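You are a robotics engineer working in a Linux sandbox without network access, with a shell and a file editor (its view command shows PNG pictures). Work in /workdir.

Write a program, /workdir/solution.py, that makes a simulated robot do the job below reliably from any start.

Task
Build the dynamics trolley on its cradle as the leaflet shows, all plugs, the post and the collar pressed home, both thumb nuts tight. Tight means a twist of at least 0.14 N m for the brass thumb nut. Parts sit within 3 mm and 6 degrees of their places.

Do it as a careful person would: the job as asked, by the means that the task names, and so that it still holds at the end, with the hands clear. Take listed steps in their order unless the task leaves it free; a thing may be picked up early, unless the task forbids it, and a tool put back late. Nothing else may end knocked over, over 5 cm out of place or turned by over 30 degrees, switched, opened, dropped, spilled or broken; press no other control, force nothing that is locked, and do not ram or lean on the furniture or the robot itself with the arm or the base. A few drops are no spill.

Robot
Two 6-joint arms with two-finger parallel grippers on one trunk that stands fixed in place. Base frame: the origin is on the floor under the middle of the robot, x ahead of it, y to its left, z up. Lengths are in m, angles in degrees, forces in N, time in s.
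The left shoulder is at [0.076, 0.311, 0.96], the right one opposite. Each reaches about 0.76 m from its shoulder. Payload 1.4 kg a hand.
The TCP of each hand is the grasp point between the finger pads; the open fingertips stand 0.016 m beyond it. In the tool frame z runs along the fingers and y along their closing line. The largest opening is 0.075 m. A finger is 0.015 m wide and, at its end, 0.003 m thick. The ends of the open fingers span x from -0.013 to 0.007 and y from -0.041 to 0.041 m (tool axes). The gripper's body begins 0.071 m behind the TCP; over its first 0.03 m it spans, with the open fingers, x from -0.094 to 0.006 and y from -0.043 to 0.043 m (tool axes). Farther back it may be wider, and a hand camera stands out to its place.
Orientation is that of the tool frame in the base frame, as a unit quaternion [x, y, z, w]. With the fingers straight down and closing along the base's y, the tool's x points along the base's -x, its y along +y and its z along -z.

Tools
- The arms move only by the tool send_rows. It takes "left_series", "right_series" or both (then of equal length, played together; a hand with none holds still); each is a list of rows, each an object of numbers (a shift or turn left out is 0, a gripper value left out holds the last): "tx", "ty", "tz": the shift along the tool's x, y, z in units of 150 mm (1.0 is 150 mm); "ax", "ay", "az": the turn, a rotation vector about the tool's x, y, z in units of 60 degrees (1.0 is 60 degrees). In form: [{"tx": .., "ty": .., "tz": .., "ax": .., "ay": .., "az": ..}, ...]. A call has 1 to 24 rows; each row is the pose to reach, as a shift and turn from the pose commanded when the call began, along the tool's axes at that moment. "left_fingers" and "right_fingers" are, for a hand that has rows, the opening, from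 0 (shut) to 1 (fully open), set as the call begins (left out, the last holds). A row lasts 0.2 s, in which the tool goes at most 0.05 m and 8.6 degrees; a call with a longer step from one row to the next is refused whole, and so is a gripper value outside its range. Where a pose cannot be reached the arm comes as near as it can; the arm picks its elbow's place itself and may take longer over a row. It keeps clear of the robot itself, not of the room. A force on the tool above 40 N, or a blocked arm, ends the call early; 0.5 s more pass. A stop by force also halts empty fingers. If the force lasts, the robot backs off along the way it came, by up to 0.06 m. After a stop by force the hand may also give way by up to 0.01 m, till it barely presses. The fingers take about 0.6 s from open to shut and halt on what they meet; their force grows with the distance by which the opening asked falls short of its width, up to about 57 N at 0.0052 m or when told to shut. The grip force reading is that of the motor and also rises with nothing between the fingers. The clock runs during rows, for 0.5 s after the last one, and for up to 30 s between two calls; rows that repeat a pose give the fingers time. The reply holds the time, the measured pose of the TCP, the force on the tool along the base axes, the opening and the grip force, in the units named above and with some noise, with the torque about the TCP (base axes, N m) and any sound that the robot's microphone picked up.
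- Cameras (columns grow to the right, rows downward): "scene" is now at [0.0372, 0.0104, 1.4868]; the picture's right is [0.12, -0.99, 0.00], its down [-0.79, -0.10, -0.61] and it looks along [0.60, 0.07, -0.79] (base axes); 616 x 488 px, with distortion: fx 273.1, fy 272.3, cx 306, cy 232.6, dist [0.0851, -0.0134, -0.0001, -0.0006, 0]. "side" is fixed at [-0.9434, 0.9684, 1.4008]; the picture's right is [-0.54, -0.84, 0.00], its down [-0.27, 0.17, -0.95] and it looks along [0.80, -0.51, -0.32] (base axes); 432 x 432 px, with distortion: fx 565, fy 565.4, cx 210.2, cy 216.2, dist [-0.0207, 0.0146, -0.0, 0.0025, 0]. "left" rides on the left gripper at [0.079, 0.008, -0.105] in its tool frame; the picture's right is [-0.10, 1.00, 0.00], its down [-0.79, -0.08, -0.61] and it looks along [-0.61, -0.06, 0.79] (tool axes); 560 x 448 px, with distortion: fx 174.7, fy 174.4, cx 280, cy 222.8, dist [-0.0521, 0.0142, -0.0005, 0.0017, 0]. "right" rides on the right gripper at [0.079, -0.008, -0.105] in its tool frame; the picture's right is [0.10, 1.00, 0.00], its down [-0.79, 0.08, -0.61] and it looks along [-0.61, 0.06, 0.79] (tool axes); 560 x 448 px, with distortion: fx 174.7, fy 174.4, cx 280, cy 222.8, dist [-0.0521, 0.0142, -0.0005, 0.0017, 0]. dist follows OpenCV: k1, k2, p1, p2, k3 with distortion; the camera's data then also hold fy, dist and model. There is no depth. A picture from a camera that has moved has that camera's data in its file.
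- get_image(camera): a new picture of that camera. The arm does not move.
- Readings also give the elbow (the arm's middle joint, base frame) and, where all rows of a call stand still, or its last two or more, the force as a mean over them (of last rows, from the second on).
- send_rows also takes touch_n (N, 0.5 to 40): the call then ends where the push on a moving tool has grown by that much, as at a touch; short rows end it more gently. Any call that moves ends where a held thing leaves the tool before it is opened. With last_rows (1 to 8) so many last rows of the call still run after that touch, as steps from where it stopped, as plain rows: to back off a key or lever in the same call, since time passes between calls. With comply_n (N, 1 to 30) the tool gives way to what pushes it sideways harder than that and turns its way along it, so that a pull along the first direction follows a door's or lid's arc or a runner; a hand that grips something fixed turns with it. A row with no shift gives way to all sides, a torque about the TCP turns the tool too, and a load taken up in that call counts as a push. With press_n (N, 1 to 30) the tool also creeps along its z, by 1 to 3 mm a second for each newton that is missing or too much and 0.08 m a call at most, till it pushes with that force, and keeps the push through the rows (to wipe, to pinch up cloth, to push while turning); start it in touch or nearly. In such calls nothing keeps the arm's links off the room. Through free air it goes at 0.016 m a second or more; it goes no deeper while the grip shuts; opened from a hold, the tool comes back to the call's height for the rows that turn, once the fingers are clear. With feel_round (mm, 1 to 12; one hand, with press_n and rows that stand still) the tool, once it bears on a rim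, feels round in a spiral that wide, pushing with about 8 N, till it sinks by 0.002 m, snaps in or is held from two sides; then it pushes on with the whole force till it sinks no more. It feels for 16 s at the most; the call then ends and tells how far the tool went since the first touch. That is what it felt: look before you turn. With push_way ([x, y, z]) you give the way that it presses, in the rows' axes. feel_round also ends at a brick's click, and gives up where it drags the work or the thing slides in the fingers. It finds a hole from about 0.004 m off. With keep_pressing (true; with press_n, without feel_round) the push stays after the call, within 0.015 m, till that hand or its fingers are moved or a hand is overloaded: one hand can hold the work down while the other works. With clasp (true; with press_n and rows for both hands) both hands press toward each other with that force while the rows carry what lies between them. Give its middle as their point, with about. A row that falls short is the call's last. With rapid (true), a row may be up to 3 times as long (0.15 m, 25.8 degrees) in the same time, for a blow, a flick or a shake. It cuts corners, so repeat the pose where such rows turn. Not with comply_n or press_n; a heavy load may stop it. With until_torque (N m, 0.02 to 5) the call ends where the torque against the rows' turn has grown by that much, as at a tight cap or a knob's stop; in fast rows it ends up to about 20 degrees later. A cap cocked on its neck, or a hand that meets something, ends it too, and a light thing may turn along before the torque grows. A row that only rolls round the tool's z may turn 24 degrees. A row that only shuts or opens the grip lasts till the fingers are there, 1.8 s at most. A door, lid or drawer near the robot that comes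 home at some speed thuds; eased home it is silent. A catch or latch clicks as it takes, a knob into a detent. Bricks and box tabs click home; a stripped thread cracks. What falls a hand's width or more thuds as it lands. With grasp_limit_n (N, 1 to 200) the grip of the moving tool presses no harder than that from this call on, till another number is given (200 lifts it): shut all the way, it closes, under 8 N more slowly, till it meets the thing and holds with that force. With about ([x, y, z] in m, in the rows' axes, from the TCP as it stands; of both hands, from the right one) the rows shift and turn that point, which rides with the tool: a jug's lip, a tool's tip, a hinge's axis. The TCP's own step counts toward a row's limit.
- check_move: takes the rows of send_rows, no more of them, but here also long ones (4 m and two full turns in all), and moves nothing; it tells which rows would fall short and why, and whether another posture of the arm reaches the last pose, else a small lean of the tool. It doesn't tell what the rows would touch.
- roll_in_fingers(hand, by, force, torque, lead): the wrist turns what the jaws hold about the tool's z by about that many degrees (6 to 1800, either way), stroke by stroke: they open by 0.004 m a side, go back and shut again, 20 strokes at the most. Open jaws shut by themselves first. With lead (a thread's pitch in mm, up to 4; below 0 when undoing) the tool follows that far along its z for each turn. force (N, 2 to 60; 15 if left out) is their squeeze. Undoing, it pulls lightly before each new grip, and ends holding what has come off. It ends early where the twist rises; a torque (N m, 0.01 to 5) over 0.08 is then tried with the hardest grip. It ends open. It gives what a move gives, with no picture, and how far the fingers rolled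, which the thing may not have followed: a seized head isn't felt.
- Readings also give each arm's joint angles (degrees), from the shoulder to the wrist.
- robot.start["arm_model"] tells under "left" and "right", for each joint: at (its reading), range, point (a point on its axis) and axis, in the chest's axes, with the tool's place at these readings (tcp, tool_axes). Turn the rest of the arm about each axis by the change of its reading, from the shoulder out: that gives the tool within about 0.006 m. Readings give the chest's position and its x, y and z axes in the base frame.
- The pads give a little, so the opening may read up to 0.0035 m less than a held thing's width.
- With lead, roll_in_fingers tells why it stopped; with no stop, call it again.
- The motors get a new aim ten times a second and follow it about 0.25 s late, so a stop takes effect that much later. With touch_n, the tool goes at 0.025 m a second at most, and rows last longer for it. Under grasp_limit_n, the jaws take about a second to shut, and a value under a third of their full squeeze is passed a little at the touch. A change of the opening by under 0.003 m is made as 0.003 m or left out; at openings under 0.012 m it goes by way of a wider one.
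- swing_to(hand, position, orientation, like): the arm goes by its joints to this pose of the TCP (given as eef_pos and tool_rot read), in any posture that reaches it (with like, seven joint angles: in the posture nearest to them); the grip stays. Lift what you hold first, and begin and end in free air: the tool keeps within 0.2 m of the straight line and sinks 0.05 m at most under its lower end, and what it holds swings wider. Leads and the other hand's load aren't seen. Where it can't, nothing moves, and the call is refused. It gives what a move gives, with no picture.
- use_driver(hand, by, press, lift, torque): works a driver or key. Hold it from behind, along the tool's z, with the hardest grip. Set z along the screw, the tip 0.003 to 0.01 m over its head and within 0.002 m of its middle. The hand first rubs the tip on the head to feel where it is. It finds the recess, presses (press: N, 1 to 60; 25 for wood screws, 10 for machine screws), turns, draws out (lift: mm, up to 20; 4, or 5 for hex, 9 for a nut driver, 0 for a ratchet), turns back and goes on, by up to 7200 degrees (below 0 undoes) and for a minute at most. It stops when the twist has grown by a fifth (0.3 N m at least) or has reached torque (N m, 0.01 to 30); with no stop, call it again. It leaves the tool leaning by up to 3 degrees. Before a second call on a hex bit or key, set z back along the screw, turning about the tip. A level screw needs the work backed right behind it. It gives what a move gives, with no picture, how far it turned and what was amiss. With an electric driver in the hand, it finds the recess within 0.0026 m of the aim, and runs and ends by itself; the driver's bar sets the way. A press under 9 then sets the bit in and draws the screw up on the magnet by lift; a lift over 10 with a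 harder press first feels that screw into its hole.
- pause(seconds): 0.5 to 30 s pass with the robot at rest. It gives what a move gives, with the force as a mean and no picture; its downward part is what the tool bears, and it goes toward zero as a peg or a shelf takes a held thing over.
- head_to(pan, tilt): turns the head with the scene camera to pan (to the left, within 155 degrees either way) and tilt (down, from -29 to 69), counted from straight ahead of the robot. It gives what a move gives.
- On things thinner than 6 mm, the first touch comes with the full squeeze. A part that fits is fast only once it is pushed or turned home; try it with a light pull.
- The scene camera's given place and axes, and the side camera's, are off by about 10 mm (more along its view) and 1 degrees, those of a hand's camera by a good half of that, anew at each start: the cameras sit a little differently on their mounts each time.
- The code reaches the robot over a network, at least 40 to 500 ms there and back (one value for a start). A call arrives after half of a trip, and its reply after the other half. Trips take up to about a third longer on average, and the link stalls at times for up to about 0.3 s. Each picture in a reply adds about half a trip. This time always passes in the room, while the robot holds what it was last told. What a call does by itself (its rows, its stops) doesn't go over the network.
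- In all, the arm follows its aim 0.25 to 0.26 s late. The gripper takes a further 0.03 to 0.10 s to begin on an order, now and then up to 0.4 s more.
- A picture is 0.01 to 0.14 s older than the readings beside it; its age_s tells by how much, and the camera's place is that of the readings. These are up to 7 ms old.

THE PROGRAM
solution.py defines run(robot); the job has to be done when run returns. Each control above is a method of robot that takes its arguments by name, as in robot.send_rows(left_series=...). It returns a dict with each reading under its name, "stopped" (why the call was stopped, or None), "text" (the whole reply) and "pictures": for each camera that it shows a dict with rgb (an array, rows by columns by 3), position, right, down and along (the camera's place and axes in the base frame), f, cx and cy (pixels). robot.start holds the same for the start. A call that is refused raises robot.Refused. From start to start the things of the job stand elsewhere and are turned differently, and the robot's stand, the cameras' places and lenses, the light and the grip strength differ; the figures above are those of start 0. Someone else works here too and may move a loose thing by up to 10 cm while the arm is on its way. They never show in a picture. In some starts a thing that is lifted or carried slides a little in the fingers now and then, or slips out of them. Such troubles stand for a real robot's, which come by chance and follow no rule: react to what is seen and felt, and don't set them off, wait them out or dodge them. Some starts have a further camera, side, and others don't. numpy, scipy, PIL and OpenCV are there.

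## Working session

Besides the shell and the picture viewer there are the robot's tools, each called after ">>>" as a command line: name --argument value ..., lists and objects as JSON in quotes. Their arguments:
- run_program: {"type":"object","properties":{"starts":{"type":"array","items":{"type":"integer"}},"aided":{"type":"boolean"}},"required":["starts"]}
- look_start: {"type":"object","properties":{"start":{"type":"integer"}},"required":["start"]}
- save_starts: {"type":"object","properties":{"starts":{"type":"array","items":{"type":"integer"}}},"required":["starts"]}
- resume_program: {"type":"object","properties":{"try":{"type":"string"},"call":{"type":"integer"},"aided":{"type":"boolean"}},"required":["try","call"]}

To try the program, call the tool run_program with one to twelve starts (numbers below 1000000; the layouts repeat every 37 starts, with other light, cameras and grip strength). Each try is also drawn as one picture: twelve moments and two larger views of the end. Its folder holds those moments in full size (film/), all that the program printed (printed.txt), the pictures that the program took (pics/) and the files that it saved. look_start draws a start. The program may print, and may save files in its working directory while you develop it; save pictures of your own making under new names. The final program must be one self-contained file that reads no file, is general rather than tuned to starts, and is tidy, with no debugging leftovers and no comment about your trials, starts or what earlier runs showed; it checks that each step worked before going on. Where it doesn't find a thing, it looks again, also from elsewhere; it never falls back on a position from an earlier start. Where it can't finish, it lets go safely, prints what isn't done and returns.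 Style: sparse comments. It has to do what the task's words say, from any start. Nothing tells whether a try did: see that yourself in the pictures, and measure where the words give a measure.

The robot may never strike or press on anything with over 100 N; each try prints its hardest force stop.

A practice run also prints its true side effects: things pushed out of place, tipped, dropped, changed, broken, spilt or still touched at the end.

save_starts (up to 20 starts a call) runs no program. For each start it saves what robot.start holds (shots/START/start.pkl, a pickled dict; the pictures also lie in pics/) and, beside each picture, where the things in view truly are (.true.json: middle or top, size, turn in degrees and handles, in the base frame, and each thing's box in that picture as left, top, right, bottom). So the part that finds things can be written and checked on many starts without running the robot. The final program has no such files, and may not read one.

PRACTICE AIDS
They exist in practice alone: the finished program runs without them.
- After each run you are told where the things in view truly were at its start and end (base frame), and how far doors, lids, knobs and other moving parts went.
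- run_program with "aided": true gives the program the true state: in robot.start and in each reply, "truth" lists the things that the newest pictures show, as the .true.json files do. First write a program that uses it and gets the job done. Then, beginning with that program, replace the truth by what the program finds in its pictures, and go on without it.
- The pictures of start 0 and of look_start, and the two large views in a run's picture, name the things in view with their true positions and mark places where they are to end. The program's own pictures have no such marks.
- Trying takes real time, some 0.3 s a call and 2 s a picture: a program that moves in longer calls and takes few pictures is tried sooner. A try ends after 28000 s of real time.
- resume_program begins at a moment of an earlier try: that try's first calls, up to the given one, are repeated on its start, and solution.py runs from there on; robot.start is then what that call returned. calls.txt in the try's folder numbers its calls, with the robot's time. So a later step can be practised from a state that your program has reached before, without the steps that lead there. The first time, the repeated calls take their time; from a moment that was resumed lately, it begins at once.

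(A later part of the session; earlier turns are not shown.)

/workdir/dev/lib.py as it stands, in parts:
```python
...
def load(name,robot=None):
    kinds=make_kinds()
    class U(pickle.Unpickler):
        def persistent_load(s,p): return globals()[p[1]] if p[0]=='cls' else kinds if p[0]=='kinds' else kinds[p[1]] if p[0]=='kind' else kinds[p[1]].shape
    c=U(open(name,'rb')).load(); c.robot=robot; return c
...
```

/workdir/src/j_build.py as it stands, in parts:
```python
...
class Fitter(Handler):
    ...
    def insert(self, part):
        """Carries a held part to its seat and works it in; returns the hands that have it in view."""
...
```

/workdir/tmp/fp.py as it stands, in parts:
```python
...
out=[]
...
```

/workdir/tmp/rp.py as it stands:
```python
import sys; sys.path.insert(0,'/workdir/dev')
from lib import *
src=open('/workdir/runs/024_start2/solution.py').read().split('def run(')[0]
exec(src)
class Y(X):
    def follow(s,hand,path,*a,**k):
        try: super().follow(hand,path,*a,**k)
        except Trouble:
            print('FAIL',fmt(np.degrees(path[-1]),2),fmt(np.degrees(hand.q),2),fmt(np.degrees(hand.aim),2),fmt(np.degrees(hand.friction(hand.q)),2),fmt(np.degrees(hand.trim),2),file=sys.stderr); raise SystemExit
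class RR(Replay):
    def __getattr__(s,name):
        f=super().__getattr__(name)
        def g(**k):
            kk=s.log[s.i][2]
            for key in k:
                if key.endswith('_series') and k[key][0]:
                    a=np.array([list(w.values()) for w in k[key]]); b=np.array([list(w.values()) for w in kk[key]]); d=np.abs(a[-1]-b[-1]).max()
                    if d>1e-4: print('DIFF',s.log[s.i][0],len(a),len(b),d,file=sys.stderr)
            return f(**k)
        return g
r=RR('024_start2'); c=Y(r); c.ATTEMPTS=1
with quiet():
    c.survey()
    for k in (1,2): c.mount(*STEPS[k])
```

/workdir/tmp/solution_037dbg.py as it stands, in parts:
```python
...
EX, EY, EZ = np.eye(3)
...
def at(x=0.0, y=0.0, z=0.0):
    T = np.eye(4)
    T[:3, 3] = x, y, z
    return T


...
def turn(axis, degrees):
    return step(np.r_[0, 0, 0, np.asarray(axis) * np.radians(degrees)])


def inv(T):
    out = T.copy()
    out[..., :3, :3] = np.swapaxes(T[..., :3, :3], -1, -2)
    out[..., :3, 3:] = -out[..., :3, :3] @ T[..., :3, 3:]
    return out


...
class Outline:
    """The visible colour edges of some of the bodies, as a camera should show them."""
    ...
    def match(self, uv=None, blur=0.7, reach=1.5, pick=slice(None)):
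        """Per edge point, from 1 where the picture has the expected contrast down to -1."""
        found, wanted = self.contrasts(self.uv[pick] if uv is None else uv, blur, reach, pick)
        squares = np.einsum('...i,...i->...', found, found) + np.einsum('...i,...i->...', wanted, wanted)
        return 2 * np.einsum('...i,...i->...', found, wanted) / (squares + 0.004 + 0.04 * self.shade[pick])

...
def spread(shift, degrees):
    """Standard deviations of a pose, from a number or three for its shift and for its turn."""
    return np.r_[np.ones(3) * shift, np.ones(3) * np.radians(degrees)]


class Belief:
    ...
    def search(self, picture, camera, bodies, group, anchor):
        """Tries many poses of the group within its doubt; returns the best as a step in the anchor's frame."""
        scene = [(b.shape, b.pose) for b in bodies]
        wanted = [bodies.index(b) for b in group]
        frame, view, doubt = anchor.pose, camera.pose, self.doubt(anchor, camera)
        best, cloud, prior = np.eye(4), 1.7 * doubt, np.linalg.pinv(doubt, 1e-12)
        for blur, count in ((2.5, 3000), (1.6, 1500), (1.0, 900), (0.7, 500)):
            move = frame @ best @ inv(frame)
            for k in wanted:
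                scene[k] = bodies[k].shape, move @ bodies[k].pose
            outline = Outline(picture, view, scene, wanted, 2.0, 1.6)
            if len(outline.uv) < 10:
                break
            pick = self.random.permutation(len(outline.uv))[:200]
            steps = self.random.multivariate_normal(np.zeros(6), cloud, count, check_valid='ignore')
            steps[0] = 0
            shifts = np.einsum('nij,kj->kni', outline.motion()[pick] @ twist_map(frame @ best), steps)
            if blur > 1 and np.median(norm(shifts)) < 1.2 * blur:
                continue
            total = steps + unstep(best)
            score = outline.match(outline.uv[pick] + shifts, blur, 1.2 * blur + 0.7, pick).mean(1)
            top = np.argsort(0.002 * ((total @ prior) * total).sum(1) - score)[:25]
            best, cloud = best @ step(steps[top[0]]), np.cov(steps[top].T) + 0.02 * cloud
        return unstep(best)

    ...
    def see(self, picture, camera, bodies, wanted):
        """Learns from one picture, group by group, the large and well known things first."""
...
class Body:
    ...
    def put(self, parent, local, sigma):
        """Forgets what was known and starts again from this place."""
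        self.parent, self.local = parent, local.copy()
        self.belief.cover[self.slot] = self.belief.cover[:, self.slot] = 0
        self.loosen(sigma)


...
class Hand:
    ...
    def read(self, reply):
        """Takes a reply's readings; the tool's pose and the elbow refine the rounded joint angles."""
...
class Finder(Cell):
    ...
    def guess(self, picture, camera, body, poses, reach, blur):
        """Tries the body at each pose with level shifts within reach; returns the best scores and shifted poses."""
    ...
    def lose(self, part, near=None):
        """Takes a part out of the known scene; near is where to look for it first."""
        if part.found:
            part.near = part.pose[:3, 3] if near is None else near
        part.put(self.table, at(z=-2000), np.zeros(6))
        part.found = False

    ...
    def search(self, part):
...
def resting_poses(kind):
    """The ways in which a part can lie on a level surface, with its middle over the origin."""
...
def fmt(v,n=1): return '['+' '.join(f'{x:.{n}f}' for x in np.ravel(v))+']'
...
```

```bash
cd /workdir/tmp; cat > ins_lib.py <<'EOF'
import sys; sys.path.insert(0,'/workdir/dev')
from rp import *
FILES=sorted(glob.glob('/workdir/tmp/insp/*.pkl'))
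def get(f):
    c=load(f); c.robot=type('R',(),dict(n=0,t=0,truth=None,last_truth=None))()
    for b in c.parts: b.shape=b.kind.shape
    c.picture=lambda *a:None; c.say=lambda *a:None
    k,spot,floors=c._ins
    return c,c.parts[k],c.hands[c._hand],spot,floors
class Cam:
    def __init__(s,pose): s.pose=pose
EOF
cat > i1.py <<'EOF'
from ins_lib import *
for f in FILES[int(sys.argv[1])::2]:
    c,part,hand,spot,floors=get(f); kind=part.kind
    poses=[at(*floor)@turn(EZ,yaw)@rest for floor in floors for rest in resting_poses(kind) for yaw in range(0,10 if kind.round and abs(rest[2,2])>0.9 else 360,10)]
    total=0; sc=[]
    for choice,(pic,cam) in enumerate(c._views):
        c.lose(part)
        scores,poses=c.guess(pic,Cam(cam),part,poses,5 if choice else 22,1.0 if choice else 1.6)
        order=np.argsort(-(total+scores))[:50]; sc=[s[order] for s in sc]+[scores[order]]
        total,poses=(total+scores)[order],[poses[k] for k in order]
    part.put(c.table,inv(c.table.pose)@poses[0],spread((2,2,.8),(1.5,1.5,5)))
    s2=c.belief.see(hand.picture,hand.camera,c.bodies(),[part]).get(part,0)
    bodies=c.bodies(); out=[]
    for pic,cam in [c._views[0],(hand.picture,hand.camera.pose)]:
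        o=Outline(pic,cam,[(b.shape,b.pose) for b in bodies],[bodies.index(part)])
        if len(o.uv)<10: out.append((0,0,0)); continue
        line=np.linspace(-3,3,13); sh=np.array(list(itertools.product(line,line)))
        m=o.match(o.uv+np.einsum('nij,kj->kni',o.slope[:,:,:2],sh)).mean(1)
        out.append((len(o.uv),o.match().mean(),m.max()))
    print(os.path.basename(f)[:-4],part.name,fmt(part.middle,0),'guess %.1f %.1f'%(sc[0][0],sc[1][0]),'see %.2f'%s2,' '.join('| %d %.2f %.2f'%o for o in out),flush=True)
EOF
export OMP_NUM_THREADS=1 OPENBLAS_NUM_THREADS=1; python3 i1.py 0 > i1a.txt 2>&1 & python3 i1.py 1 > i1b.txt 2>&1; wait; sort i1a.txt i1b.txt
```

```text
033_start117_0165 keeper [553 223 750] guess 0.0 4.9 see 0.43 | 0 0.00 0.00 | 139 0.43 0.58
033_start117_0263 keeper [403 507 749] guess 5.3 4.0 see 0.45 | 138 0.45 0.59 | 146 0.45 0.47
033_start120_0247 keeper [435 178 748] guess 2.4 4.2 see 0.87 | 12 0.69 0.72 | 33 0.87 0.87
033_start126_0488 keeper [414 124 748] guess 2.9 4.2 see 0.80 | 15 0.24 0.63 | 41 0.80 0.80
033_start126_0574 tow eye [593 -377 777] guess 5.5 5.6 see 0.69 | 161 0.60 0.64 | 119 0.69 0.69
033_start126_0693 tow eye [437 -740 755] guess -1.2 -0.6 see 0.00 | 93 0.00 0.01 | 79 0.07 0.07
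033_start126_0697 tow eye [414 -650 754] guess 0.4 2.4 see 0.29 | 102 0.01 0.08 | 37 0.29 0.37
033_start126_0701 tow eye [411 -694 757] guess 0.0 -1.3 see 0.00 | 0 0.00 0.00 | 93 0.01 0.01
033_start126_0709 tow eye [395 715 754] guess 0.0 -1.5 see 0.00 | 0 0.00 0.00 | 115 0.01 0.01
033_start126_0715 tow eye [650 66 757] guess 1.8 1.2 see 0.00 | 48 0.34 0.35 | 37 0.23 0.24
033_start126_0720 tow eye [657 -169 755] guess 1.0 2.4 see 0.35 | 55 0.17 0.23 | 86 0.35 0.38
033_start126_0728 tow eye [449 -681 755] guess -0.8 -1.3 see 0.00 | 78 0.04 0.09 | 86 0.01 0.01
033_start126_0732 tow eye [434 -629 755] guess -0.2 -1.4 see 0.00 | 74 0.09 0.15 | 91 0.01 0.01
033_start126_0739 tow eye [467 -713 753] guess 0.8 -1.3 see 0.00 | 84 0.02 0.05 | 85 0.01 0.01
033_start126_0748 tow eye [449 -695 753] guess -0.5 -1.6 see 0.00 | 97 0.00 0.06 | 120 0.01 0.01
033_start126_0752 tow eye [427 -635 753] guess -0.2 1.2 see 0.34 | 51 0.08 0.16 | 38 0.34 0.37
033_start126_0756 tow eye [415 -684 757] guess 0.0 -1.4 see 0.00 | 0 0.00 0.00 | 89 0.01 0.01
033_start126_0765 tow eye [659 49 756] guess 1.6 1.6 see 0.32 | 17 0.01 0.02 | 79 0.32 0.37
033_start126_0779 tow eye [647 40 755] guess 2.0 1.6 see 0.26 | 0 0.00 0.00 | 85 0.26 0.29
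033_start126_0784 tow eye [640 -160 752] guess 2.2 1.9 see 0.37 | 50 0.21 0.42 | 74 0.37 0.37
033_start126_0800 tow eye [648 -158 753] guess 2.0 1.3 see 0.00 | 75 0.09 0.20 | 102 0.17 0.19
033_start126_0805 tow eye [441 -713 746] guess -1.3 1.3 see 0.42 | 81 0.00 0.01 | 38 0.42 0.43
033_start126_0811 tow eye [667 41 755] guess 1.8 2.5 see 0.37 | 44 0.03 0.11 | 97 0.37 0.38
033_start126_0820 tow eye [607 -146 796] guess 0.8 1.1 see 0.22 | 33 -0.26 -0.09 | 86 0.22 0.25
033_start126_0827 tow eye [447 -677 746] guess -1.3 -0.2 see 0.00 | 71 0.01 0.02 | 75 0.14 0.19
033_start126_0834 tow eye [455 -755 755] guess -0.0 0.1 see 0.00 | 85 0.01 0.07 | 93 0.15 0.15
033_start126_0844 tow eye [619 -129 806] guess 2.4 1.0 see 0.26 | 48 0.19 0.31 | 70 0.26 0.27
033_start126_0850 tow eye [653 45 754] guess 1.8 2.6 see 0.23 | 58 0.07 0.17 | 83 0.23 0.25
033_start126_0855 tow eye [611 -140 803] guess 0.9 0.8 see 0.00 | 67 0.07 0.11 | 80 0.05 0.09
033_start126_0866 tow eye [453 -660 752] guess -0.2 -1.5 see 0.00 | 88 0.12 0.16 | 133 0.02 0.02
033_start126_0873 tow eye [460 -699 755] guess 1.4 -1.7 see 0.00 | 87 0.11 0.19 | 151 0.01 0.02
033_start126_0883 tow eye [640 -162 752] guess 2.3 1.8 see 0.38 | 51 0.19 0.41 | 82 0.38 0.38
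033_start132_0755 keeper [378 204 748] guess 4.0 4.3 see 0.49 | 69 0.46 0.47 | 113 0.49 0.49
033_start132_1956 collar [530 635 751] guess -0.9 -0.9 see 0.00 | 42 -0.00 0.01 | 44 0.02 0.02
033_start132_1961 collar [543 651 751] guess -1.0 -0.8 see 0.00 | 50 0.00 0.00 | 40 0.02 0.02
033_start132_1966 collar [423 604 751] guess -0.9 -0.9 see 0.00 | 45 0.02 0.02 | 41 0.01 0.01
033_start132_1973 collar [509 -456 768] guess 0.0 5.4 see 0.80 | 0 0.00 0.00 | 68 0.80 0.80
033_start141_0218 keeper [474 272 748] guess 5.7 4.5 see 0.54 | 163 0.47 0.58 | 112 0.54 0.56
033_start144_0301 keeper [588 112 748] guess 0.0 4.1 see 0.75 | 0 0.00 0.00 | 39 0.75 0.83
036_start148_0133 ballast [504 518 776] guess 4.0 4.6 see 0.66 | 123 0.50 0.51 | 110 0.66 0.66
036_start148_0189 keeper [327 453 748] guess 0.0 4.0 see 0.58 | 0 0.00 0.00 | 93 0.58 0.59
036_start148_0283 keeper [382 302 749] guess 5.9 4.7 see 0.54 | 148 0.48 0.58 | 122 0.54 0.55
036_start149_0263 keeper [256 177 748] guess 0.0 4.5 see 0.64 | 0 0.00 0.00 | 93 0.64 0.65
036_start149_0534 nut [308 -316 770] guess 0.0 4.7 see 0.79 | 0 0.00 0.00 | 51 0.79 0.79
036_start151_0164 keeper [296 381 748] guess 3.4 3.8 see 0.45 | 0 0.00 0.00 | 122 0.45 0.50
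036_start151_0272 keeper [408 574 748] guess 5.8 4.5 see 0.50 | 134 0.51 0.56 | 138 0.50 0.52
036_start153_0360 keeper [318 341 748] guess 5.0 3.8 see 0.51 | 108 0.40 0.51 | 147 0.51 0.53
036_start155_0169 keeper [261 237 747] guess 0.0 2.2 see 0.55 | 0 0.00 0.00 | 65 0.55 0.60
036_start155_0246 keeper [350 226 749] guess 4.1 4.9 see 0.45 | 76 0.56 0.59 | 137 0.45 0.55
037_start188_0213 ballast [509 405 771] guess 4.7 3.1 see 0.44 | 60 0.51 0.61 | 110 0.44 0.45
037_start188_0217 ballast [510 404 770] guess 3.2 3.2 see 0.45 | 16 0.76 0.79 | 112 0.45 0.45
037_start188_0221 ballast [240 710 755] guess -0.1 3.9 see 0.67 | 89 0.21 0.41 | 68 0.67 0.73
037_start188_0247 ballast [248 712 755] guess 1.7 3.3 see 0.76 | 107 0.01 0.08 | 63 0.76 0.76
037_start188_0330 ballast [245 716 755] guess 0.2 3.5 see 0.71 | 104 0.10 0.45 | 68 0.71 0.72
037_start197_0207 keeper [331 233 749] guess 6.0 5.3 see 0.48 | 142 0.52 0.60 | 137 0.48 0.54
037_start203_0199 keeper [352 162 749] guess 5.3 5.3 see 0.44 | 125 0.57 0.61 | 143 0.44 0.57
037_start205_0338 keeper [316 484 747] guess 5.3 4.1 see 0.49 | 84 0.63 0.64 | 129 0.49 0.51
037_start208_0226 keeper [346 257 748] guess 2.0 2.0 see 0.87 | 24 0.58 0.67 | 33 0.87 0.87
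037_start216_0368 buffer [570 -290 777] guess 0.0 0.5 see 0.36 | 0 0.00 0.00 | 147 0.36 0.37
037_start219_0284 keeper [340 356 749] guess 3.8 4.4 see 0.50 | 78 0.38 0.49 | 124 0.50 0.53
```

```bash
cd /workdir; cat src/f_hand.py src/g_cell.py
```

```text
EASE = 12


class Hand:
    """One arm. Its joints trail their aim by their friction, and they and its base truly stand off their readings."""

    STIFFNESS = np.array([66, 66, 66, 9.5, 9.5, 9.5]) * 1000
    DRIFT = np.radians([0.17, 0.17, 0.2, 0.4, 0.35, 0.3])
    SCATTER = np.radians([0.07, 0.08, 0.09, 0.07, 0.06, 0.06])

    def __init__(self, belief, name, start):
        self.belief, self.name, self.side = belief, name, 1 if name == 'left' else -1
        self.chain = Chain(start['arm_model'][name], np.array(start['chest position']))
        self.parent, self.local = None, np.zeros(15)
        self.slot = belief.enrol(self, np.r_[np.radians([0.6, 0.8, 0.8, 3.5, 3.5, 3.5]), self.DRIFT, 3.5, 3.5, 3.5])
        # The readings are about right at the fingertips in a middle posture, whatever the joints' errors.
        middle = at(380, 300 * self.side, 830) @ turn(EY, 180)
        self.shifts = np.c_[-self.chain.jacobian(self.chain.solve(middle), middle[:3, 3])[:3], np.zeros((3, 6)), np.eye(3)]
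        self.q = np.radians(start[name + '_joint angles'])[self.chain.used]
        self.read(start)
        self.picture = Picture(start['pictures'][name])
        self.mount = inv(self.chain.pose(self.q)) @ self.picture.stated
        self.camera = Body(belief, name, None, self, self.mount, spread((3.5, 3.5, 7), 0.5))
        self.aim, self.synced, self.asked = self.q, False, self.opening
        self.drag, self.trim = np.radians([0.22, 0.22, 0.17, 0.4, 0.55, 0.6]), np.radians([-0.08, -0.17, -0.1, 0, 0, 0])
        self.stiction = np.radians([0, 0.35, 0.25, 0.15, 0.1, 0.2])
        self.held, self.width, self.emptied, self._cache = None, 0, False, (None, None)
        self.home = self.chain.solve(at(290, 450 * self.side, 980) @ turn(EY, 180))

    @property
    def error(self):
        return self.local[:6] + self.local[6:12]

    @property
    def base(self):
        return at(*self.shifts @ self.local)

    @property
    def pose(self):
        key = np.r_[self.q, self.local]
        if not np.array_equal(key, self._cache[0]):
            self._cache = key, self.pose_at(self.q)
        return self._cache[1]

    @property
    def bias(self):
        """How far off the aim has to lie for the joints to bear no load but what the hand carries."""
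        if not self.held or self.held.parent is not self:
            return self.trim
        return self.trim + self.held.kind.weight * self.jacobian(self.held.middle)[2] / self.STIFFNESS

    @property
    def shape(self):
        return hand_shape(self.name, round(self.opening * 4) / 4)

    def loosen(self):
        """Allows for the bending of a loaded arm."""
        own = self.slot.start + np.arange(6, 12)
        self.belief.cover[own, own] += (2.5 * self.DRIFT) ** 2

    def nudge(self, change):
        self.local = self.local + change

    def twists(self):
        out = np.zeros((6, len(self.belief.cover)))
        out[:, self.slot] = np.c_[np.tile(self.jacobian(np.zeros(3)), 2), np.zeros((6, 3))] + np.eye(6, 3) @ self.shifts
        return out

    def jacobian(self, point):
        return self.chain.jacobian(self.q + self.error, point - self.base[:3, 3])

    def joints(self, T):
        return self.chain.solve(inv(self.base) @ T) - self.error

    def pose_at(self, q):
        return self.base @ self.chain.pose(q + self.error)

    def room(self, T, ease=0):
        return self.chain.room(self.joints(T), ease)

    def nearest(self, T):
        """Joint angles for a pose, or for the nearest one within reach."""
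        if self.room(T, EASE) >= 1.5:
            return self.joints(T)

        def miss(q):
            return unstep(inv(T) @ self.pose_at(q)) * np.repeat([1, 120], 3)

        low, high = self.chain.bounds(EASE)
        return least_squares(miss, np.clip(self.q, low + 0.03, high - 0.03), bounds=(low + 0.026, high - 0.026)).x

    def read(self, reply):
        """Takes a reply's readings; the tool's pose and the elbow refine the rounded joint angles."""
        def value(key):
            return np.array(reply[f'{self.name}_{key}'])

        q = np.radians(value('joint angles'))[self.chain.used]
        T, points, axes = self.chain.frames(q)
        J = self.chain.jacobian(q, T[:3, 3])
        elbow = np.cross(axes, points[2] - points).T * (np.arange(6) < 2)
        gap = np.r_[np.zeros(6), (value('eef_pos') * 1000 - T[:3, 3]) / 0.08, (value('elbow') * 1000 - points[2]) / 0.15,
                    rotvec(Rotation.from_quat(value('tool_rot')).as_matrix() @ T[:3, :3].T) / 9e-4]
        A = np.vstack([np.eye(6) / 6e-4, J[:3] / 0.08, elbow / 0.15, J[3:] / 9e-4])
        self.moved_to(q + np.linalg.lstsq(A, gap, rcond=None)[0])
        self.opening, self.force, self.torque = float(value('opening')) * 1000, value('ft_force'), value('ft_torque')

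    def moved_to(self, q):
        """Part of the arm's error changes with its posture, and is forgotten as it moves."""
        keep = np.exp(-np.degrees(np.abs(q - self.q).max()) / 25)
        own, cover = self.slot.start + np.arange(6, 12), self.belief.cover
        cover[own] *= keep
        cover[:, own] *= keep
        cover[own, own] += (1 - keep ** 2) * self.DRIFT ** 2
        self.q, self.local = q, self.local * np.repeat([1, keep, 1], (6, 6, 3))

    def friction(self, q):
        """How far each joint trails its aim; that grows with the weight it bears."""
        T, points, axes = self.chain.frames(q)
        middles = np.array([points[1:3].mean(0), points[2:4].mean(0), points[4], apply(T, (-30, 0, -100))])
        torques = (np.cross(middles - points[:, None], EZ) * axes[:, None]).sum(2)
        borne = np.arange(4) >= np.array([0, 0, 1, 2, 3, 3])[:, None]
        return self.drag + 0.11 * np.abs(torques * borne @ (9.8, 11.8, 7.8, 8.8)) / self.STIFFNESS

    def lead(self, path):
        """Aims that draw the joints along a path against their friction."""
        aims, last = [], self.q
        pull = np.clip((self.aim - self.bias - self.q) / self.friction(self.q), -1, 1)
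        for q in path:
            pull = np.clip(pull + (q - last) / np.radians(0.08), -1, 1)
            aims.append(q + self.bias + pull * self.friction(q))
            last = q
        return aims

    def spheres(self, q):
        """Middles of balls of radius 42 that cover the arm's links."""
        points = apply(self.base, self.chain.frames(q + self.error)[1])
        return np.vstack([points[0]] + [np.linspace(points[j], points[j + 1], n) for j, n in ((1, 7), (2, 7), (3, 3))])
class Trouble(Exception):
    """A step did not work as meant."""


FAULTS = Trouble, ArithmeticError, ValueError, cv2.error


class Cell:
    """The robot and what it knows of the table: looking, clearances and moves."""

    def __init__(self, robot):
        self.robot, self.belief = robot, Belief()
        self.hands = [Hand(self.belief, name, robot.start) for name in HANDS]
        top, others = room_shapes(520, 0)
        self.table = Body(self.belief, 'table', top, None, at(z=TABLE), spread((0, 0, 1.5), 0))
        self.room = Body(self.belief, 'room', others, None, np.eye(4), np.zeros(6))
        self.head = Body(self.belief, 'scene', None, None, np.eye(4), np.zeros(6))
        self.things, self.current = [], None

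    def other(self, hand):
        return self.hands[hand is self.hands[0]]

    def bodies(self):
        return self.hands + self.things + [self.table, self.room]

    def take_picture(self, hand):
        name = hand.name if hand else 'scene'
        picture = Picture(self.robot.get_image(camera=name)['pictures'][name])
        if hand:
            hand.moved_to(hand.chain.solve(picture.stated @ inv(hand.mount)))
            hand.picture = picture
        return picture

    def look(self, hand, *wanted):
        """Takes a picture with a hand's camera; returns how well each wanted body shows in it."""
        picture = self.take_picture(hand)
        if not hand.held and hand.opening > 20:
            self.belief.fit(picture, hand.camera, self.bodies(), [hand])
        return self.belief.see(picture, hand.camera, self.bodies(), wanted)

    def gaps(self, tools, points, limit, ignore=()):
        """For each tool pose, the least distance of points in its frame to the things around."""
        if len(tools) > 500:
            points = np.broadcast_to(points, (len(tools), *points.shape[-2:]))
            return np.concatenate([self.gaps(tools[k:k + 500], points[k:k + 500], limit, ignore) for k in range(0, len(tools), 500)])
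        world = apply(tools, points)
        best = np.full(world.shape[:-2], float(limit))
        low, high = world.reshape(-1, 3).min(0), world.reshape(-1, 3).max(0)
        for body in self.things + [self.table, self.room]:
            if body not in ignore and body.parent not in self.hands:
                T = body.pose
                corners = apply(T, body.shape.corners)
                if (corners.min(0) - limit < high).all() and (corners.max(0) + limit > low).all():
                    best = np.minimum(best, body.shape.distance(apply(inv(T), world), limit).min(-1))
        return best

    def load_points(self, hand):
        points = hand_points(hand.name, hand.opening)
        return np.vstack([points, apply(hand.held.local, hand.held.shape.skin(5))]) if hand.held else points

    def arms_gap(self, hand, q, other_q, limit, links_only=False):
        """The least distance between the two arms, with what they hold."""
        other = self.other(hand)
        mine, theirs = hand.spheres(q), other.spheres(other_q)
        T, U = hand.pose_at(q), other.pose_at(other_q)
        best = min(limit, norm(mine[:, None] - theirs).min() - 84)
        for arm, tool, balls in ((hand, T, theirs), (other, U, mine)):
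            best = min(best, arm.shape.distance(apply(inv(tool), balls), limit + 42).min() - 42)
        if not links_only and norm(T[:3, 3] - U[:3, 3]) < 480:
            points = apply(inv(U) @ T, self.load_points(hand))
            best = min(best, other.shape.distance(points, limit).min())
            if other.held:
                best = min(best, other.held.shape.distance(apply(inv(other.held.local), points), limit).min())
        return best

    def clearance(self, hand, path, limit):
        links = self.room.shape.distance(np.array([hand.spheres(q)[4:] for q in path]), limit + 50).min(1) - 50
        return np.minimum(links, self.gaps(np.array([hand.pose_at(q) for q in path]), self.load_points(hand), limit))

    def is_free(self, hand, path, margin):
        """Whether a path keeps a margin to everything, or draws clear of what is closer at its ends."""
        other = self.other(hand).q
        tips = np.array([apply(hand.pose_at(q), [(0, 0, 30), (90, 0, -110), (-90, 0, -80)]) for q in path])
        run = np.r_[0, np.cumsum(norm(np.diff(tips, axis=0)).max(1) + 1e-6)]

        def keeps(gap, limit, spacing):
            along = np.linspace(0, run[-1], int(run[-1] / spacing) + 2)
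            gaps = gap(np.array([np.interp(along, run, joint) for joint in path.T]).T, limit)
            ends = np.minimum(gaps[0] + 0.25 * np.maximum(along - 25, 0), gaps[-1] + 0.25 * np.maximum(along[::-1] - 25, 0))
            return (gaps >= np.minimum(ends, limit) - 1.5).all()

        return (hand.chain.room(path, EASE).min() > min(hand.chain.room(path[0], EASE), 0) - 0.5
                and all(keeps(functools.partial(self.clearance, hand), margin, spacing) for spacing in (40, 9))
                and keeps(lambda qs, limit: np.array([self.arms_gap(hand, q, other, limit) for q in qs]), margin + 10, 22))

    def call(self, control, **arguments):
        try:
            reply = control(**arguments)
        except self.robot.Refused as refusal:
            raise Trouble(f'a move was refused: {refusal}') from None
        if self.current and 'snap' in (reply.get('heard') or ''):
            self.current.snapped = True
        for hand in self.hands:
            hand.read(reply)
        return reply

    def send(self, hand, aims, opening=None, **options):
        """Plays joint aims as rows."""
        if not np.isfinite(aims).all():
            raise Trouble(f'the {hand.name} arm cannot reach')
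        scale = np.repeat([150, np.pi / 3], 3)
        if opening is not None:
            hand.asked = float(np.clip(opening, 0, 75))
            options[hand.name + '_fingers'] = hand.asked / 75
        rows, last = [], hand.aim
        low, high = hand.chain.bounds(21)
        for aim in np.clip(aims, low + 0.005, high - 0.005):
            d = unstep(inv(hand.chain.pose(last)) @ hand.chain.pose(aim))
            count = int(max(norm(d[:3]) / 42, np.degrees(norm(d[3:])) / 7.8)) + 1
            rows += list(np.linspace(last, aim, count + 1)[1:])
            last = aim
        for first in range(0, len(rows), 24):
            back, part = inv(hand.chain.pose(hand.aim)), rows[first:first + 24]
            series = [dict(zip(('tx', 'ty', 'tz', 'ax', 'ay', 'az'), (unstep(back @ hand.chain.pose(q)) / scale).tolist()))
                      for q in part]
            reply = self.call(self.robot.send_rows, **{hand.name + '_series': series}, **options)
            hand.aim = part[-1]
            if reply['stopped']:
                for each in self.hands:
                    each.aim, each.synced = each.q, False
                hand.emptied = 'left the tool' in reply['stopped']
                raise Trouble(f'the {hand.name} arm stopped: {reply["stopped"]}')
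            if 'out of reach' in reply['text']:
                hand.synced = False
                raise Trouble(f'the {hand.name} arm fell short')
        return reply

    def relax(self, hand, opening=None, **options):
        """Takes the load off the joints where they stand, and works the fingers."""
        self.send(hand, [hand.q + hand.bias] * 2, opening, **options)

    def follow(self, hand, path, rest=1, free=True, **options):
        """Draws the joints along a path; in free air their friction is learnt from where they end."""
        before, last = hand.q, path[-2] if len(path) > 1 else hand.q
        if np.abs(path[-1] - last).max() > np.radians(2):
            path = path[:-1] + [last + (path[-1] - last) * share for share in (0.5, 0.75, 0.9, 1)]
        aims = hand.lead(path)
        self.send(hand, aims + aims[-1:] * rest, **options)
        goal = hand.pose_at(path[-1])
        if free and hand.synced and (norm(goal[:3, 3] - hand.pose[:3, 3]) > 20 or angle(goal, hand.pose) > 5):
            hand.synced = False
            raise Trouble(f'the {hand.name} arm is held up')
        pull = (hand.aim - hand.bias - path[-1]) / hand.friction(path[-1])
        moved = (np.abs(pull) > 0.99) & (np.abs(hand.q - before) > np.radians(0.1))
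        miss = np.clip(path[-1] - hand.q, -0.008, 0.008) * moved * (free and hand.q[2] > np.radians(48))
        hand.drag = np.clip(hand.drag + 0.15 * miss * pull, 0.001, 0.02)
        hand.trim = hand.trim + 0.12 * miss

    def slide(self, hand, T, pace=12.0, **options):
        """Moves the tool in a straight line, as far as the arm allows."""
        start = hand.pose
        count = int(max(norm(T[:3, 3] - start[:3, 3]), 3 * angle(start, T)) / pace) + 1
        self.follow(hand, [hand.nearest(blend(start, T, (k + 1) / count)) for k in range(count)], **options)

    def route(self, hand, goal, detours=27, margin=22):
        """A free path of the joints to the goal, or None."""
        def raised(q, height):
            for lift in (height, height / 2, 0):
                T = at(z=lift) @ hand.pose_at(q)
                if lift == 0 or hand.room(T) > 0:
                    return hand.joints(T)

        def backed(q):
            T = hand.pose_at(q) @ at(z=-70)
            return hand.joints(T) if hand.room(T) > 0 else q

        tops = [[raised(hand.q, h), raised(goal, h)] for h in (60, 140)] + [[backed(hand.q), backed(goal)]]
        ways = [[]] + tops + [[a, hand.home, b] for a, b in tops]
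        ways += [[tops[k % 3][0], (hand.q + goal + hand.home) / 3 + self.belief.random.normal(0, 0.3, 6), tops[k // 3 % 3][1]]
                 for k in range(detours)]
        for way in ways:
            path = [hand.q]
            for q in way + [goal]:
                A, B = hand.pose_at(path[-1]), hand.pose_at(q)
                size = max(norm(A[:3, 3] - B[:3, 3]) / 28, angle(A, B) / 6, np.degrees(np.abs(q - path[-1]).max()) / 6)
                path += list(np.linspace(path[-1], q, int(size) + 2)[1:])
            if self.is_free(hand, np.array(path), margin):
                return path[1:]
        return None

    def travel(self, hand, goal, opening=None, shoo=True):
        """Goes to a pose or to joint angles through free air; shoo sends the other arm out of the way if need be."""
        if goal.ndim == 2:
            pose, goal = goal, hand.nearest(goal)
            if norm((hand.pose_at(goal) - pose)[:3, 3]) > 15:
                raise Trouble(f'the {hand.name} arm cannot reach')
        other = self.other(hand)
        path = self.route(hand, goal) if not shoo or self.arms_gap(hand, goal, other.q, 22) >= 22 else None
        if path is None and shoo and np.abs(other.q - other.home).max() > 0.1:
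            away = self.route(other, other.home) or self.route(other, other.home, margin=9)
            if away:
                self.follow(other, away)
            path = self.route(hand, goal)
        path = path or self.route(hand, goal, margin=9)
        if path is None:
            raise Trouble(f'the {hand.name} arm has no free way')
        self.follow(hand, path, opening=opening)
        if not hand.synced and min(self.clearance(hand, [hand.q], 25)[0], self.arms_gap(hand, hand.q, other.q, 25)) >= 20:
            self.swing(hand, goal)

    def swing(self, hand, q):
        """An absolute move, after which the commanded pose is known again."""
        T = hand.chain.pose(q)
        self.call(self.robot.swing_to, hand=hand.name, position=(T[:3, 3] / 1000).tolist(),
                  orientation=Rotation.from_matrix(T[:3, :3]).as_quat().tolist(), like=np.insert(np.degrees(q), 2, 0).tolist())
        hand.aim, hand.synced = q, True

    def settle(self, hand, T, point, slack, tries=7):
        """Creeps to the pose till a point that rides with the tool is within slack; returns the miss in slacks.

        Its miss is counted after the shoulder alone has brought it to the right height."""
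        local = apply(inv(T), point)
        for left in range(tries, -1, -1):
            now = hand.pose
            J = hand.jacobian(apply(now, local))
            weights = np.eye(6)
            weights[:2, 2] = -J[:2, 1] / J[2, 1]
            weights /= slack[:, None]
            miss = weights @ np.r_[point - apply(now, local), rotvec(T[:3, :3] @ now[:3, :3].T)]
            size = max(norm(miss[:2]), np.abs(miss[2:]).max())
            if size < 1 or not left:
                return size
            # Each joint that moves may stick or jump, so as few as possible do.
            options = []
            for use in itertools.product((False, True), repeat=6):
                A = weights @ J * use
                change = np.linalg.solve(A.T @ A + np.eye(6) * 300, A.T @ miss)
                if any(use) and hand.chain.room(hand.q + change, EASE) > min(hand.chain.room(hand.q, EASE), 1) - 0.1:
                    scatter = np.hypot(hand.SCATTER, 0.25 * change)
                    options.append((((miss - A @ change) ** 2).sum() + ((A * scatter) ** 2).sum(), change))
            if not options:
                return size
            self.jog(hand, min(options, key=lambda option: option[0])[1])

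    def jog(self, hand, change):
        """Moves joints by a little. Small steps are made as short pulses, which do not overshoot."""
        way, size, before = np.sign(change), np.abs(change), hand.q
        rest = hand.q + hand.bias
        pulsed = (size < np.radians(0.45)) & (np.arange(6) > 0)
        first = rest + way * (hand.friction(hand.q) + np.where(pulsed, hand.stiction + 1.6 * size, size))
        then = np.where(pulsed, rest + change, first)
        self.send(hand, [np.where(way != 0, aim, hand.aim) for aim in (first, then)])
        short = np.clip(size - (hand.q - before) * way, -0.004, 0.004) * np.abs(way)
        hand.stiction = np.clip(hand.stiction + 0.8 * short * pulsed, -0.003, 0.012)
        hand.drag = np.clip(hand.drag + 0.4 * short * ~pulsed * (short < 0.7 * size), 0.001, 0.02)

    def push_aim(self, hand, force, point):
        load = hand.jacobian(point)[:3].T @ force / hand.STIFFNESS
        return hand.q + hand.bias + load + np.sign(load) * np.minimum(np.abs(load), hand.friction(hand.q))

    def push(self, hand, force, point):
        """Leans on what the hand touches, with a force at a point."""
        goal = self.push_aim(hand, force, point)
        count = int(np.degrees(np.abs(goal - hand.aim).max()) / 4) + 1
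        self.send(hand, list(np.linspace(hand.aim, goal, count + 1)[1:]) + [goal])
```

```bash
cd /workdir; grep -n "TROUBLE\|inspect\|TRUTH" runs/037_start188/log.txt | cut -c1-170 | head -40; sed -n 1,60p src/a_geom.py; grep -n "shows" src/*.py | cut -c1-200
```

```text
73:#198 331s TROUBLE Trouble the left fingers missed the ballast shut1781<close_on1804<close_on2759<grasp1820<pick_up2470<bring2501<fit2573<act2722
79:#213 364s inspect ballast [524.0 427.0 758.0] False [0.0 -0.0 -1260.2][-0.0 -0.0 -0.0]
82:#217 376s inspect ballast [524.0 397.0 758.0] False [0.0 -0.0 -1260.2][-0.0 -0.0 -0.0]
86:#221 388s inspect ballast [263.0 703.0 758.0] True [250.4 710.5 755.2][69.3 -69.1 -69.6]
91:#231 406s TROUBLE Trouble the left fingers missed the ballast shut1781<close_on1804<close_on2759<grasp1820<pick_up2470<bring2501<fit2573<act2722
98:#247 442s inspect ballast [263.0 706.0 758.0] True [258.3 712.2 753.3][63.4 -64.1 -73.8]
101:#251 456s TROUBLE Trouble the ballast is not where it was approach1814<grasp1820<pick_up2470<bring2501<fit2573<act2722
110:#272 500s TROUBLE Trouble the left fingers missed the ballast shut1781<close_on1804<close_on2759<grasp1820<pick_up2470<bring2501<fit2573<act2722
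119:#294 547s TROUBLE Trouble the left fingers missed the ballast shut1781<close_on1804<close_on2759<grasp1820<pick_up2470<bring2501<fit2573<act2722
128:#314 589s TROUBLE Trouble the left fingers missed the ballast shut1781<close_on1804<close_on2759<grasp1820<pick_up2470<bring2501<fit2573<act2722
135:#330 626s inspect ballast [266.0 706.0 758.0] True [254.5 716.0 754.7][69.2 -69.1 -69.8]
140:#342 646s TROUBLE Trouble the left fingers missed the ballast shut1781<close_on1804<close_on2759<grasp1820<pick_up2470<bring2501<fit2573<act2722
149:#362 688s TROUBLE Trouble the left fingers missed the ballast shut1781<close_on1804<close_on2759<grasp1820<pick_up2470<bring2501<fit2573<act2722
158:#386 734s TROUBLE Trouble the left fingers missed the ballast shut1781<close_on1804<close_on2759<grasp1820<pick_up2470<bring2501<fit2573<act2722
"""Builds the dynamics trolley. Lengths are in mm, poses are 4 x 4 matrices."""
import bisect
import collections
import contextlib
import functools
import heapq
import itertools

import cv2
import numpy as np
from scipy.optimize import least_squares
from scipy.spatial import ConvexHull
from scipy.spatial.transform import Rotation

EX, EY, EZ = np.eye(3)
HANDS = ('left', 'right')


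def at(x=0.0, y=0.0, z=0.0):
    T = np.eye(4)
    T[:3, 3] = x, y, z
    return T


def step(d):
    """The pose for a shift d[:3] and a rotation vector d[3:]."""
    T = at(*d[:3])
    T[:3, :3] = cv2.Rodrigues(np.array(d[3:], float))[0]
    return T


def rotvec(R):
    w = np.array([R[2, 1] - R[1, 2], R[0, 2] - R[2, 0], R[1, 0] - R[0, 1]]) / 2
    s, c = np.linalg.norm(w), (R[0, 0] + R[1, 1] + R[2, 2] - 1) / 2
    if s > 1e-6:
        return w * np.arctan2(s, c) / s
    return w if c > 0 else Rotation.from_matrix(R[:3, :3]).as_rotvec()


def unstep(T):
    return np.r_[T[:3, 3], rotvec(T)]


def turn(axis, degrees):
    return step(np.r_[0, 0, 0, np.asarray(axis) * np.radians(degrees)])


def inv(T):
    out = T.copy()
    out[..., :3, :3] = np.swapaxes(T[..., :3, :3], -1, -2)
    out[..., :3, 3:] = -out[..., :3, :3] @ T[..., :3, 3:]
    return out


def apply(T, points):
    if T.ndim == 2:
        return np.asarray(points) @ T[:3, :3].T + T[:3, 3]
    return points @ np.swapaxes(T[..., :3, :3], -1, -2) + T[..., None, :3, 3]


src/b_models.py:90:    turns: how many turns about z leave it unchanged. weight is in N. shows: the least score that it has in a picture.
src/b_models.py:96:    def __init__(self, solids, holds, turns, pressed=False, play=0.6, weight=0.15, flips=False, shows=0.25,
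src/b_models.py:100:        self.round, self.flips, self.shows, self.thin, self.row = turns > 2, flips, shows, thin, row
src/b_models.py:145:                     [(at(z=30), (0, 5.6, 15), 'y')], 24, True, shows=-1),
src/b_models.py:154:                      [(at(z=5), (0, 12, 5), 'y')], 24, shows=-1),
src/c_view.py:95:        # At its rim a shiny piece shows what lies behind it, dimmed.
src/e_belief.py:73:        """Matches a group that moves as one to the picture; returns how well each body shows."""
src/g_cell.py:35:        """Takes a picture with a hand's camera; returns how well each wanted body shows in it."""
src/h_find.py:135:        """Fits a part to those pictures from one guess after another, till it shows well.
src/h_find.py:206:        """Where on the table a small patch of a colour shows that nothing known explains."""
src/h_find.py:247:        part.found = self.belief.see(hand.picture, hand.camera, self.bodies(), [part]).get(part, 0) > max(kind.shows + 0.2, 0.3)
src/h_find.py:310:            if scores and max(scores) > part.kind.shows + 0.2 and np.mean(scores) > part.kind.shows + 0.08:
src/j_build.py:73:        if self.look(hand, *self.surroundings(part), part).get(part, 0) < part.kind.shows:
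src/j_build.py:168:        if part.kind.shows > 0:
src/j_build.py:590:        """Looks how a part has come to rest at its seat; returns how well it shows."""
src/j_build.py:595:        return self.locate(part, eyes, guesses[:3 if part.kind.shows > 0 else 2])
src/j_build.py:610:            home = part.snapped or by_sight and self.is_home(part) and score > part.kind.shows
```

```bash
cd /workdir; cat > tmp/look2.py <<'EOF'
import re,glob,collections
S=collections.defaultdict(list)
for d in sorted(glob.glob('/workdir/runs/03[3-7]_*')):
    L=open(d+'/log.txt').read().split('\n')
    for i,l in enumerate(L):
        if ' closed ' in l:
            j=i-1; looks=[]
            while j>0 and (' look ' in L[j] or ' settle' in L[j] or 'TRUTH' in L[j] or 'TEXT' in L[j]):
                if ' look ' in L[j]: looks.append(L[j])
                j-=1
            if len(looks)>=2 and 'PLAN' in L[j]:
                m=[re.search(r'look \w (.*?) (-?[\d.]+) (.*?) (-?[\d.]+)$',x) for x in looks[:2]]
                if all(m): S[m[0].group(3)].append((float(m[0].group(4)),float(m[1].group(4)),d[-12:],l.split()[0]))
for k,v in S.items():
    v.sort(); print(k,len(v),v[:4], 'median',v[len(v)//2][0])
EOF
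python3 tmp/look2.py
```

```text
wheel set 56 [(0.57, 0.61, '036_start153', '#32'), (0.6, 0.63, '037_start205', '#24'), (0.62, 0.63, '037_start195', '#80'), (0.63, 0.61, '036_start151', '#25')] median 0.68
ballast 36 [(-0.05, 0.64, '037_start188', '#198'), (0.27, 0.46, '037_start188', '#294'), (0.31, 0.31, '037_start188', '#314'), (0.34, 0.41, '037_start188', '#272')] median 0.57
keeper 56 [(0.35, 0.49, '033_start117', '#172'), (0.37, 0.42, '037_start208', '#247'), (0.37, 0.44, '036_start155', '#261'), (0.48, 0.61, '033_start120', '#259')] median 0.78
tow eye 33 [(0.45, 0.52, '036_start151', '#606'), (0.58, 0.75, '036_start149', '#363'), (0.62, 0.69, '037_start202', '#247'), (0.63, 0.65, '037_start208', '#1629')] median 0.72
buffer 27 [(0.59, 0.65, '036_start153', '#1163'), (0.61, 0.62, '036_start153', '#1187'), (0.62, 0.64, '036_start159', '#374'), (0.62, 0.68, '037_start208', '#1683')] median 0.69
deck 25 [(0.48, 0.58, '033_start144', '#739'), (0.49, 0.61, '033_start141', '#535'), (0.53, 0.59, '033_start113', '#542'), (0.54, 0.58, '037_start220', '#428')] median 0.64
nut 51 [(0.51, 0.7, '033_start125', '#687'), (0.52, 0.47, '036_start155', '#711'), (0.56, 0.77, '036_start148', '#758'), (0.57, 0.66, '036_start164', '#804')] median 0.74
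post 31 [(0.0, 0.0, '033_start125', '#1300'), (0.0, 0.0, '033_start125', '#1400'), (0.0, 0.0, '033_start125', '#1419'), (0.0, 0.0, '033_start125', '#1436')] median 0.2
brass mass 48 [(0.02, 0.27, '033_start113', '#1098'), (0.16, 0.36, '033_start113', '#1135'), (0.29, 0.42, '033_start141', '#1325'), (0.29, 0.51, '037_start202', '#1437')] median 0.44
red mass 24 [(0.51, 0.62, '033_start113', '#1187'), (0.51, 0.64, '037_start202', '#1483'), (0.58, 0.7, '037_start219', '#1222'), (0.6, 0.68, '037_start220', '#1031')] median 0.67
clip 25 [(0.64, 0.66, '037_start195', '#1538'), (0.66, 0.65, '036_start155', '#1408'), (0.67, 0.71, '036_start159', '#1133'), (0.68, 0.69, '033_start144', '#1459')] median 0.74
collar 25 [(0.73, 0.74, '037_start202', '#1602'), (0.75, 0.76, '037_start208', '#2922'), (0.75, 0.77, '033_start141', '#1514'), (0.76, 0.77, '036_start155', '#1575')] median 0.8
card 29 [(0.31, 0.29, '037_start205', '#1673'), (0.51, 0.38, '033_start132', '#2065'), (0.52, 0.57, '036_start155', '#1632'), (0.54, 0.49, '037_start220', '#1248')] median 0.61
```

```bash
cd /workdir; cat >> tmp/look2.py <<'EOF'
print()
for k,v in S.items():
    v.sort(key=lambda t:t[0]-t[1]); print(k,v[:3])
EOF
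python3 tmp/look2.py | tail -13; grep -n -A8 -B6 "^#1098 " runs/033_start113/log.txt | cut -c1-160 | head -50
```

```text
wheel set [(0.57, 0.61, '036_start153', '#32'), (0.6, 0.63, '037_start205', '#24'), (0.63, 0.65, '037_start195', '#29')]
ballast [(-0.05, 0.64, '037_start188', '#198'), (0.27, 0.46, '037_start188', '#294'), (0.43, 0.6, '033_start113', '#165')]
keeper [(0.48, 0.79, '036_start159', '#162'), (0.5, 0.81, '033_start113', '#213'), (0.64, 0.81, '033_start141', '#167')]
tow eye [(0.58, 0.75, '036_start149', '#363'), (0.69, 0.81, '036_start164', '#249'), (0.73, 0.84, '033_start120', '#332')]
buffer [(0.62, 0.72, '036_start156', '#361'), (0.68, 0.77, '037_start197', '#368'), (0.63, 0.71, '033_start125', '#503')]
deck [(0.49, 0.61, '033_start141', '#535'), (0.48, 0.58, '033_start144', '#739'), (0.55, 0.63, '033_start120', '#524')]
nut [(0.57, 0.79, '037_start197', '#449'), (0.56, 0.77, '036_start148', '#758'), (0.51, 0.7, '033_start125', '#687')]
post [(0.11, 0.26, '036_start164', '#1044'), (0.4, 0.54, '037_start211', '#918'), (0.1, 0.24, '033_start144', '#1230')]
brass mass [(0.02, 0.27, '033_start113', '#1098'), (0.29, 0.51, '037_start202', '#1437'), (0.41, 0.62, '037_start195', '#1456')]
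red mass [(0.51, 0.64, '037_start202', '#1483'), (0.58, 0.7, '037_start219', '#1222'), (0.51, 0.62, '033_start113', '#1187')]
clip [(0.75, 0.8, '033_start117', '#1308'), (0.7, 0.74, '037_start208', '#2862'), (0.74, 0.78, '036_start164', '#1276')]
collar [(0.78, 0.83, '037_start211', '#1143'), (0.77, 0.8, '036_start159', '#1208'), (0.81, 0.84, '036_start156', '#1296')]
card [(0.56, 0.65, '036_start156', '#1352'), (0.58, 0.63, '036_start148', '#1685'), (0.73, 0.78, '033_start141', '#1613')]
302-#1079 1765s   press [0 0 -11] [-5.2 -0.8 -6.7]2 T[-3.5 1.9 1.0]/2 F[-3 -2 15] [-3 -2 15]
303-#1081 1767s HOME post True [-1.4 1.2 0.9]1 T[-3.5 1.9 1.0]/2 F[-5 -3 -2]
304-#1083 1771s DONE 10 post
305-#1083 1771s PLAN brass mass 4.5 [('l', 48, 49)] 0s
306-#1088 1787s   look l board 0.85 brass mass 0.27
307-#1091 1790s   look l board 0.83 brass mass 0.02
308:#1098 1799s   closed 45.8/48.0 [0.4 -1.2 -0.5][0.2 -0.5 -0.0]
309-#1099 1799s   look l board 0.85 brass mass 0.53
310-#1106 1814s   locate lr 0.64 moved [0.0 -0.4 0.1][-1.2 -0.8 0.8] T[-2.6 1.0 0.8]/3 
311-#1109 1816s   locate lr 0.55 moved [0.4 0.2 -0.1][0.6 -0.5 0.0] T[-2.7 0.9 1.2]/3 
312-#1114 1823s   ready [1.2 -0.6 52.1]1 T[-1.5 0.8 53.0]/1 F[-4 2 -0]
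313-#1115 1824s   sunk [-0.6 -0.3 41.2]1 T[-3.5 0.8 42.0]/1 F[-5 2 -1]
314-#1116 1824s   gauge 41.2 [-0.3 -0.2 41.4]1 T[-3.5 0.8 42.0]/1 F[-5 2 -1]
315-#1116 1824s ENTER brass mass True [-0.3 -0.2 41.4]1 T[-3.5 0.8 42.0]/1 F[-5 2 -1] lean 50
316-#1119 1829s   gauge -0.6 [-1.1 -0.4 -1.8]1 T[-3.5 0.8 1.0]/1 F[-2 0 4]
```

```bash
cd /workdir; cat dev/ed.py; cat tmp/ev.py; sed -n 276,340p src/j_build.py
```

```text
class Edit:
    def __init__(s,f): s.f='/workdir/'+(f if '/' in f else [x for x in ('src/'+y for y in __import__('os').listdir('/workdir/src')) if x.startswith('src/'+f+'_')][0]); s.s=open(s.f).read()
    def __call__(s,a,b):
        assert a in s.s,a
        s.s=s.s.replace(a,b); open(s.f,'w').write(s.s); return s
    def between(s,a,b,new):
        i=s.s.index(a); j=s.s.index(b,i) if b else len(s.s); s.s=s.s[:i]+new+s.s[j:]; open(s.f,'w').write(s.s); return s
from pl_lib import *
import gc
G={**pickle.load(open('gt_0.pkl','rb')),**pickle.load(open('gt_1.pkl','rb'))}
V=dict(old=(),p0=(124,0),p12=(124,.12),p12w=(124,.12,185))
out=[]
keys=[k for k in sorted(G) if sum(norm(x)<1 for x in G[k][5])>=8]
for k in keys[int(sys.argv[1])::2]:
    gc.collect(); c,part,eyes,trust,caller=get('plugs/'+k)
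    if caller!='insert' and part.name!='tow eye': continue
    rnd=np.random.default_rng(len(out)); before=c.belief.save(); gt=G[k][6]
    part.local=gt; t=tips(part); own=c.belief.save(); row={}
    slips=[(0,0,0)]+[(rnd.choice(BOTH)*rnd.uniform(2,5),rnd.normal(0,1.5),rnd.normal(0,4)) for _ in range(2)]
    for name,v in V.items():
        if name=='p12w' and part.name!='tow eye': continue
        part.shape=variant(part.name,*v); es=[]
        for s in slips:
            c.belief.restore(own); slip(part,*s); c.study(eyes,part,trust=1)
            es.append(norm(((tips(part)-t)@part.parent.pose[:3,:3].T).mean(0)[:2]))
        row[name]=es
    out.append((k,part.name,row))
pickle.dump(out,open(f'ev_{sys.argv[1]}.pkl','wb'))
                self.follow(other, path)
                return [other]
        return []

    def examine(self, part):
        """Shows a held part to the other hand's camera in free air, since it may have slid or swung between the pads."""
        hand = self.holder(part)
        spot = at(max(self.cradle.pose[0, 3] - 150, 330), 40 * hand.side, 950)
        tools = np.array([spot @ turn(EY, 180 - pitch) for pitch in range(0, 61, 15)])
        tool = tools[hand.room(tools).argmax()]
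        self.travel(hand, tool)
        eyes = [hand] + self.watch(hand, part, tool, [hand])
        for eye in eyes:
            self.look(eye, *self.on_table(), self.other(eye))
        before, fits = self.belief.save(), []
        for swing in range(-75, 76, 15) if part.kind.thin else (-10, 0, 10):
            self.belief.restore(before)
            guess = at(z=10) @ turn(EY, swing) @ at(z=-10) @ part.local, spread((3, 0.1, 3), (0.2, 7, 0.2))
            fits.append((self.locate(part, eyes, [guess], hand.pose) - 0.001 * abs(swing), self.belief.save()))
        self.belief.restore(max(fits, key=lambda fit: fit[0])[1])
        self.study(eyes, part)

    def offset(self, part):
        """The part's shift off its seat along the world's axes, and its angle to it."""
        seats = part.carrier.pose @ part.place @ part.kind.same
        seat = seats[np.argmax((seats[:, :3, :3] * part.pose[:3, :3]).sum((1, 2)))]
        turned = rotvec(seat[:3, :3].T @ part.pose[:3, :3])
        return part.pose[:3, 3] - seat[:3, 3], np.degrees(norm(turned[:2] if part.kind.round else turned))

    def height(self, part):
        return self.offset(part)[0][2]

    def lengthwise(self, part):
        return abs(self.offset(part)[0] @ part.carrier.pose[:3, 0])

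    def is_started(self, part):
        shift, degrees = self.offset(part)
        return norm(shift[:2]) < 5 and degrees < 20 and shift[2] < part.travel - 2.3

    def is_home(self, part):
        shift, degrees = self.offset(part)
        if part.kind.thin and self.lengthwise(part) > 2.3:
            return False
        return norm(shift[:2]) < 4 and degrees < 6 and shift[2] < (1.5 if part.kind.pressed else 3)

    def release(self, part):
        hand = self.holder(part)
        part.attach(part.carrier)
        self.let_go(hand)

    def insert(self, part):
        """Carries a held part to its seat and works it in; returns the hands that have it in view."""
        hand, grip = self.holder(part), self.grip_on(part)
        stand = Stand(self, hand, part, part.carrier.pose @ part.place, grip.pose[None], np.array([grip.width]), part.travel + 10, 1, True)
        cost, tool = stand.best(0)
        if cost == np.inf:
            raise Trouble(f'the {part.name} cannot be set in with this grip')
        part.place = inv(part.carrier.pose) @ tool @ part.local
        self.travel(hand, at(z=part.travel + 17) @ tool)
        eyes = [hand] + self.watch(hand, part, tool, self.family(part.carrier))
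        self.study(eyes, part, *self.family(self.cradle))
        for _ in (self.tip_in if part.kind.corner.any() else self.peck)(part, eyes):
            if self.has_entered(part):
                if part.kind.pressed:
                    return self.press_home(part)
```

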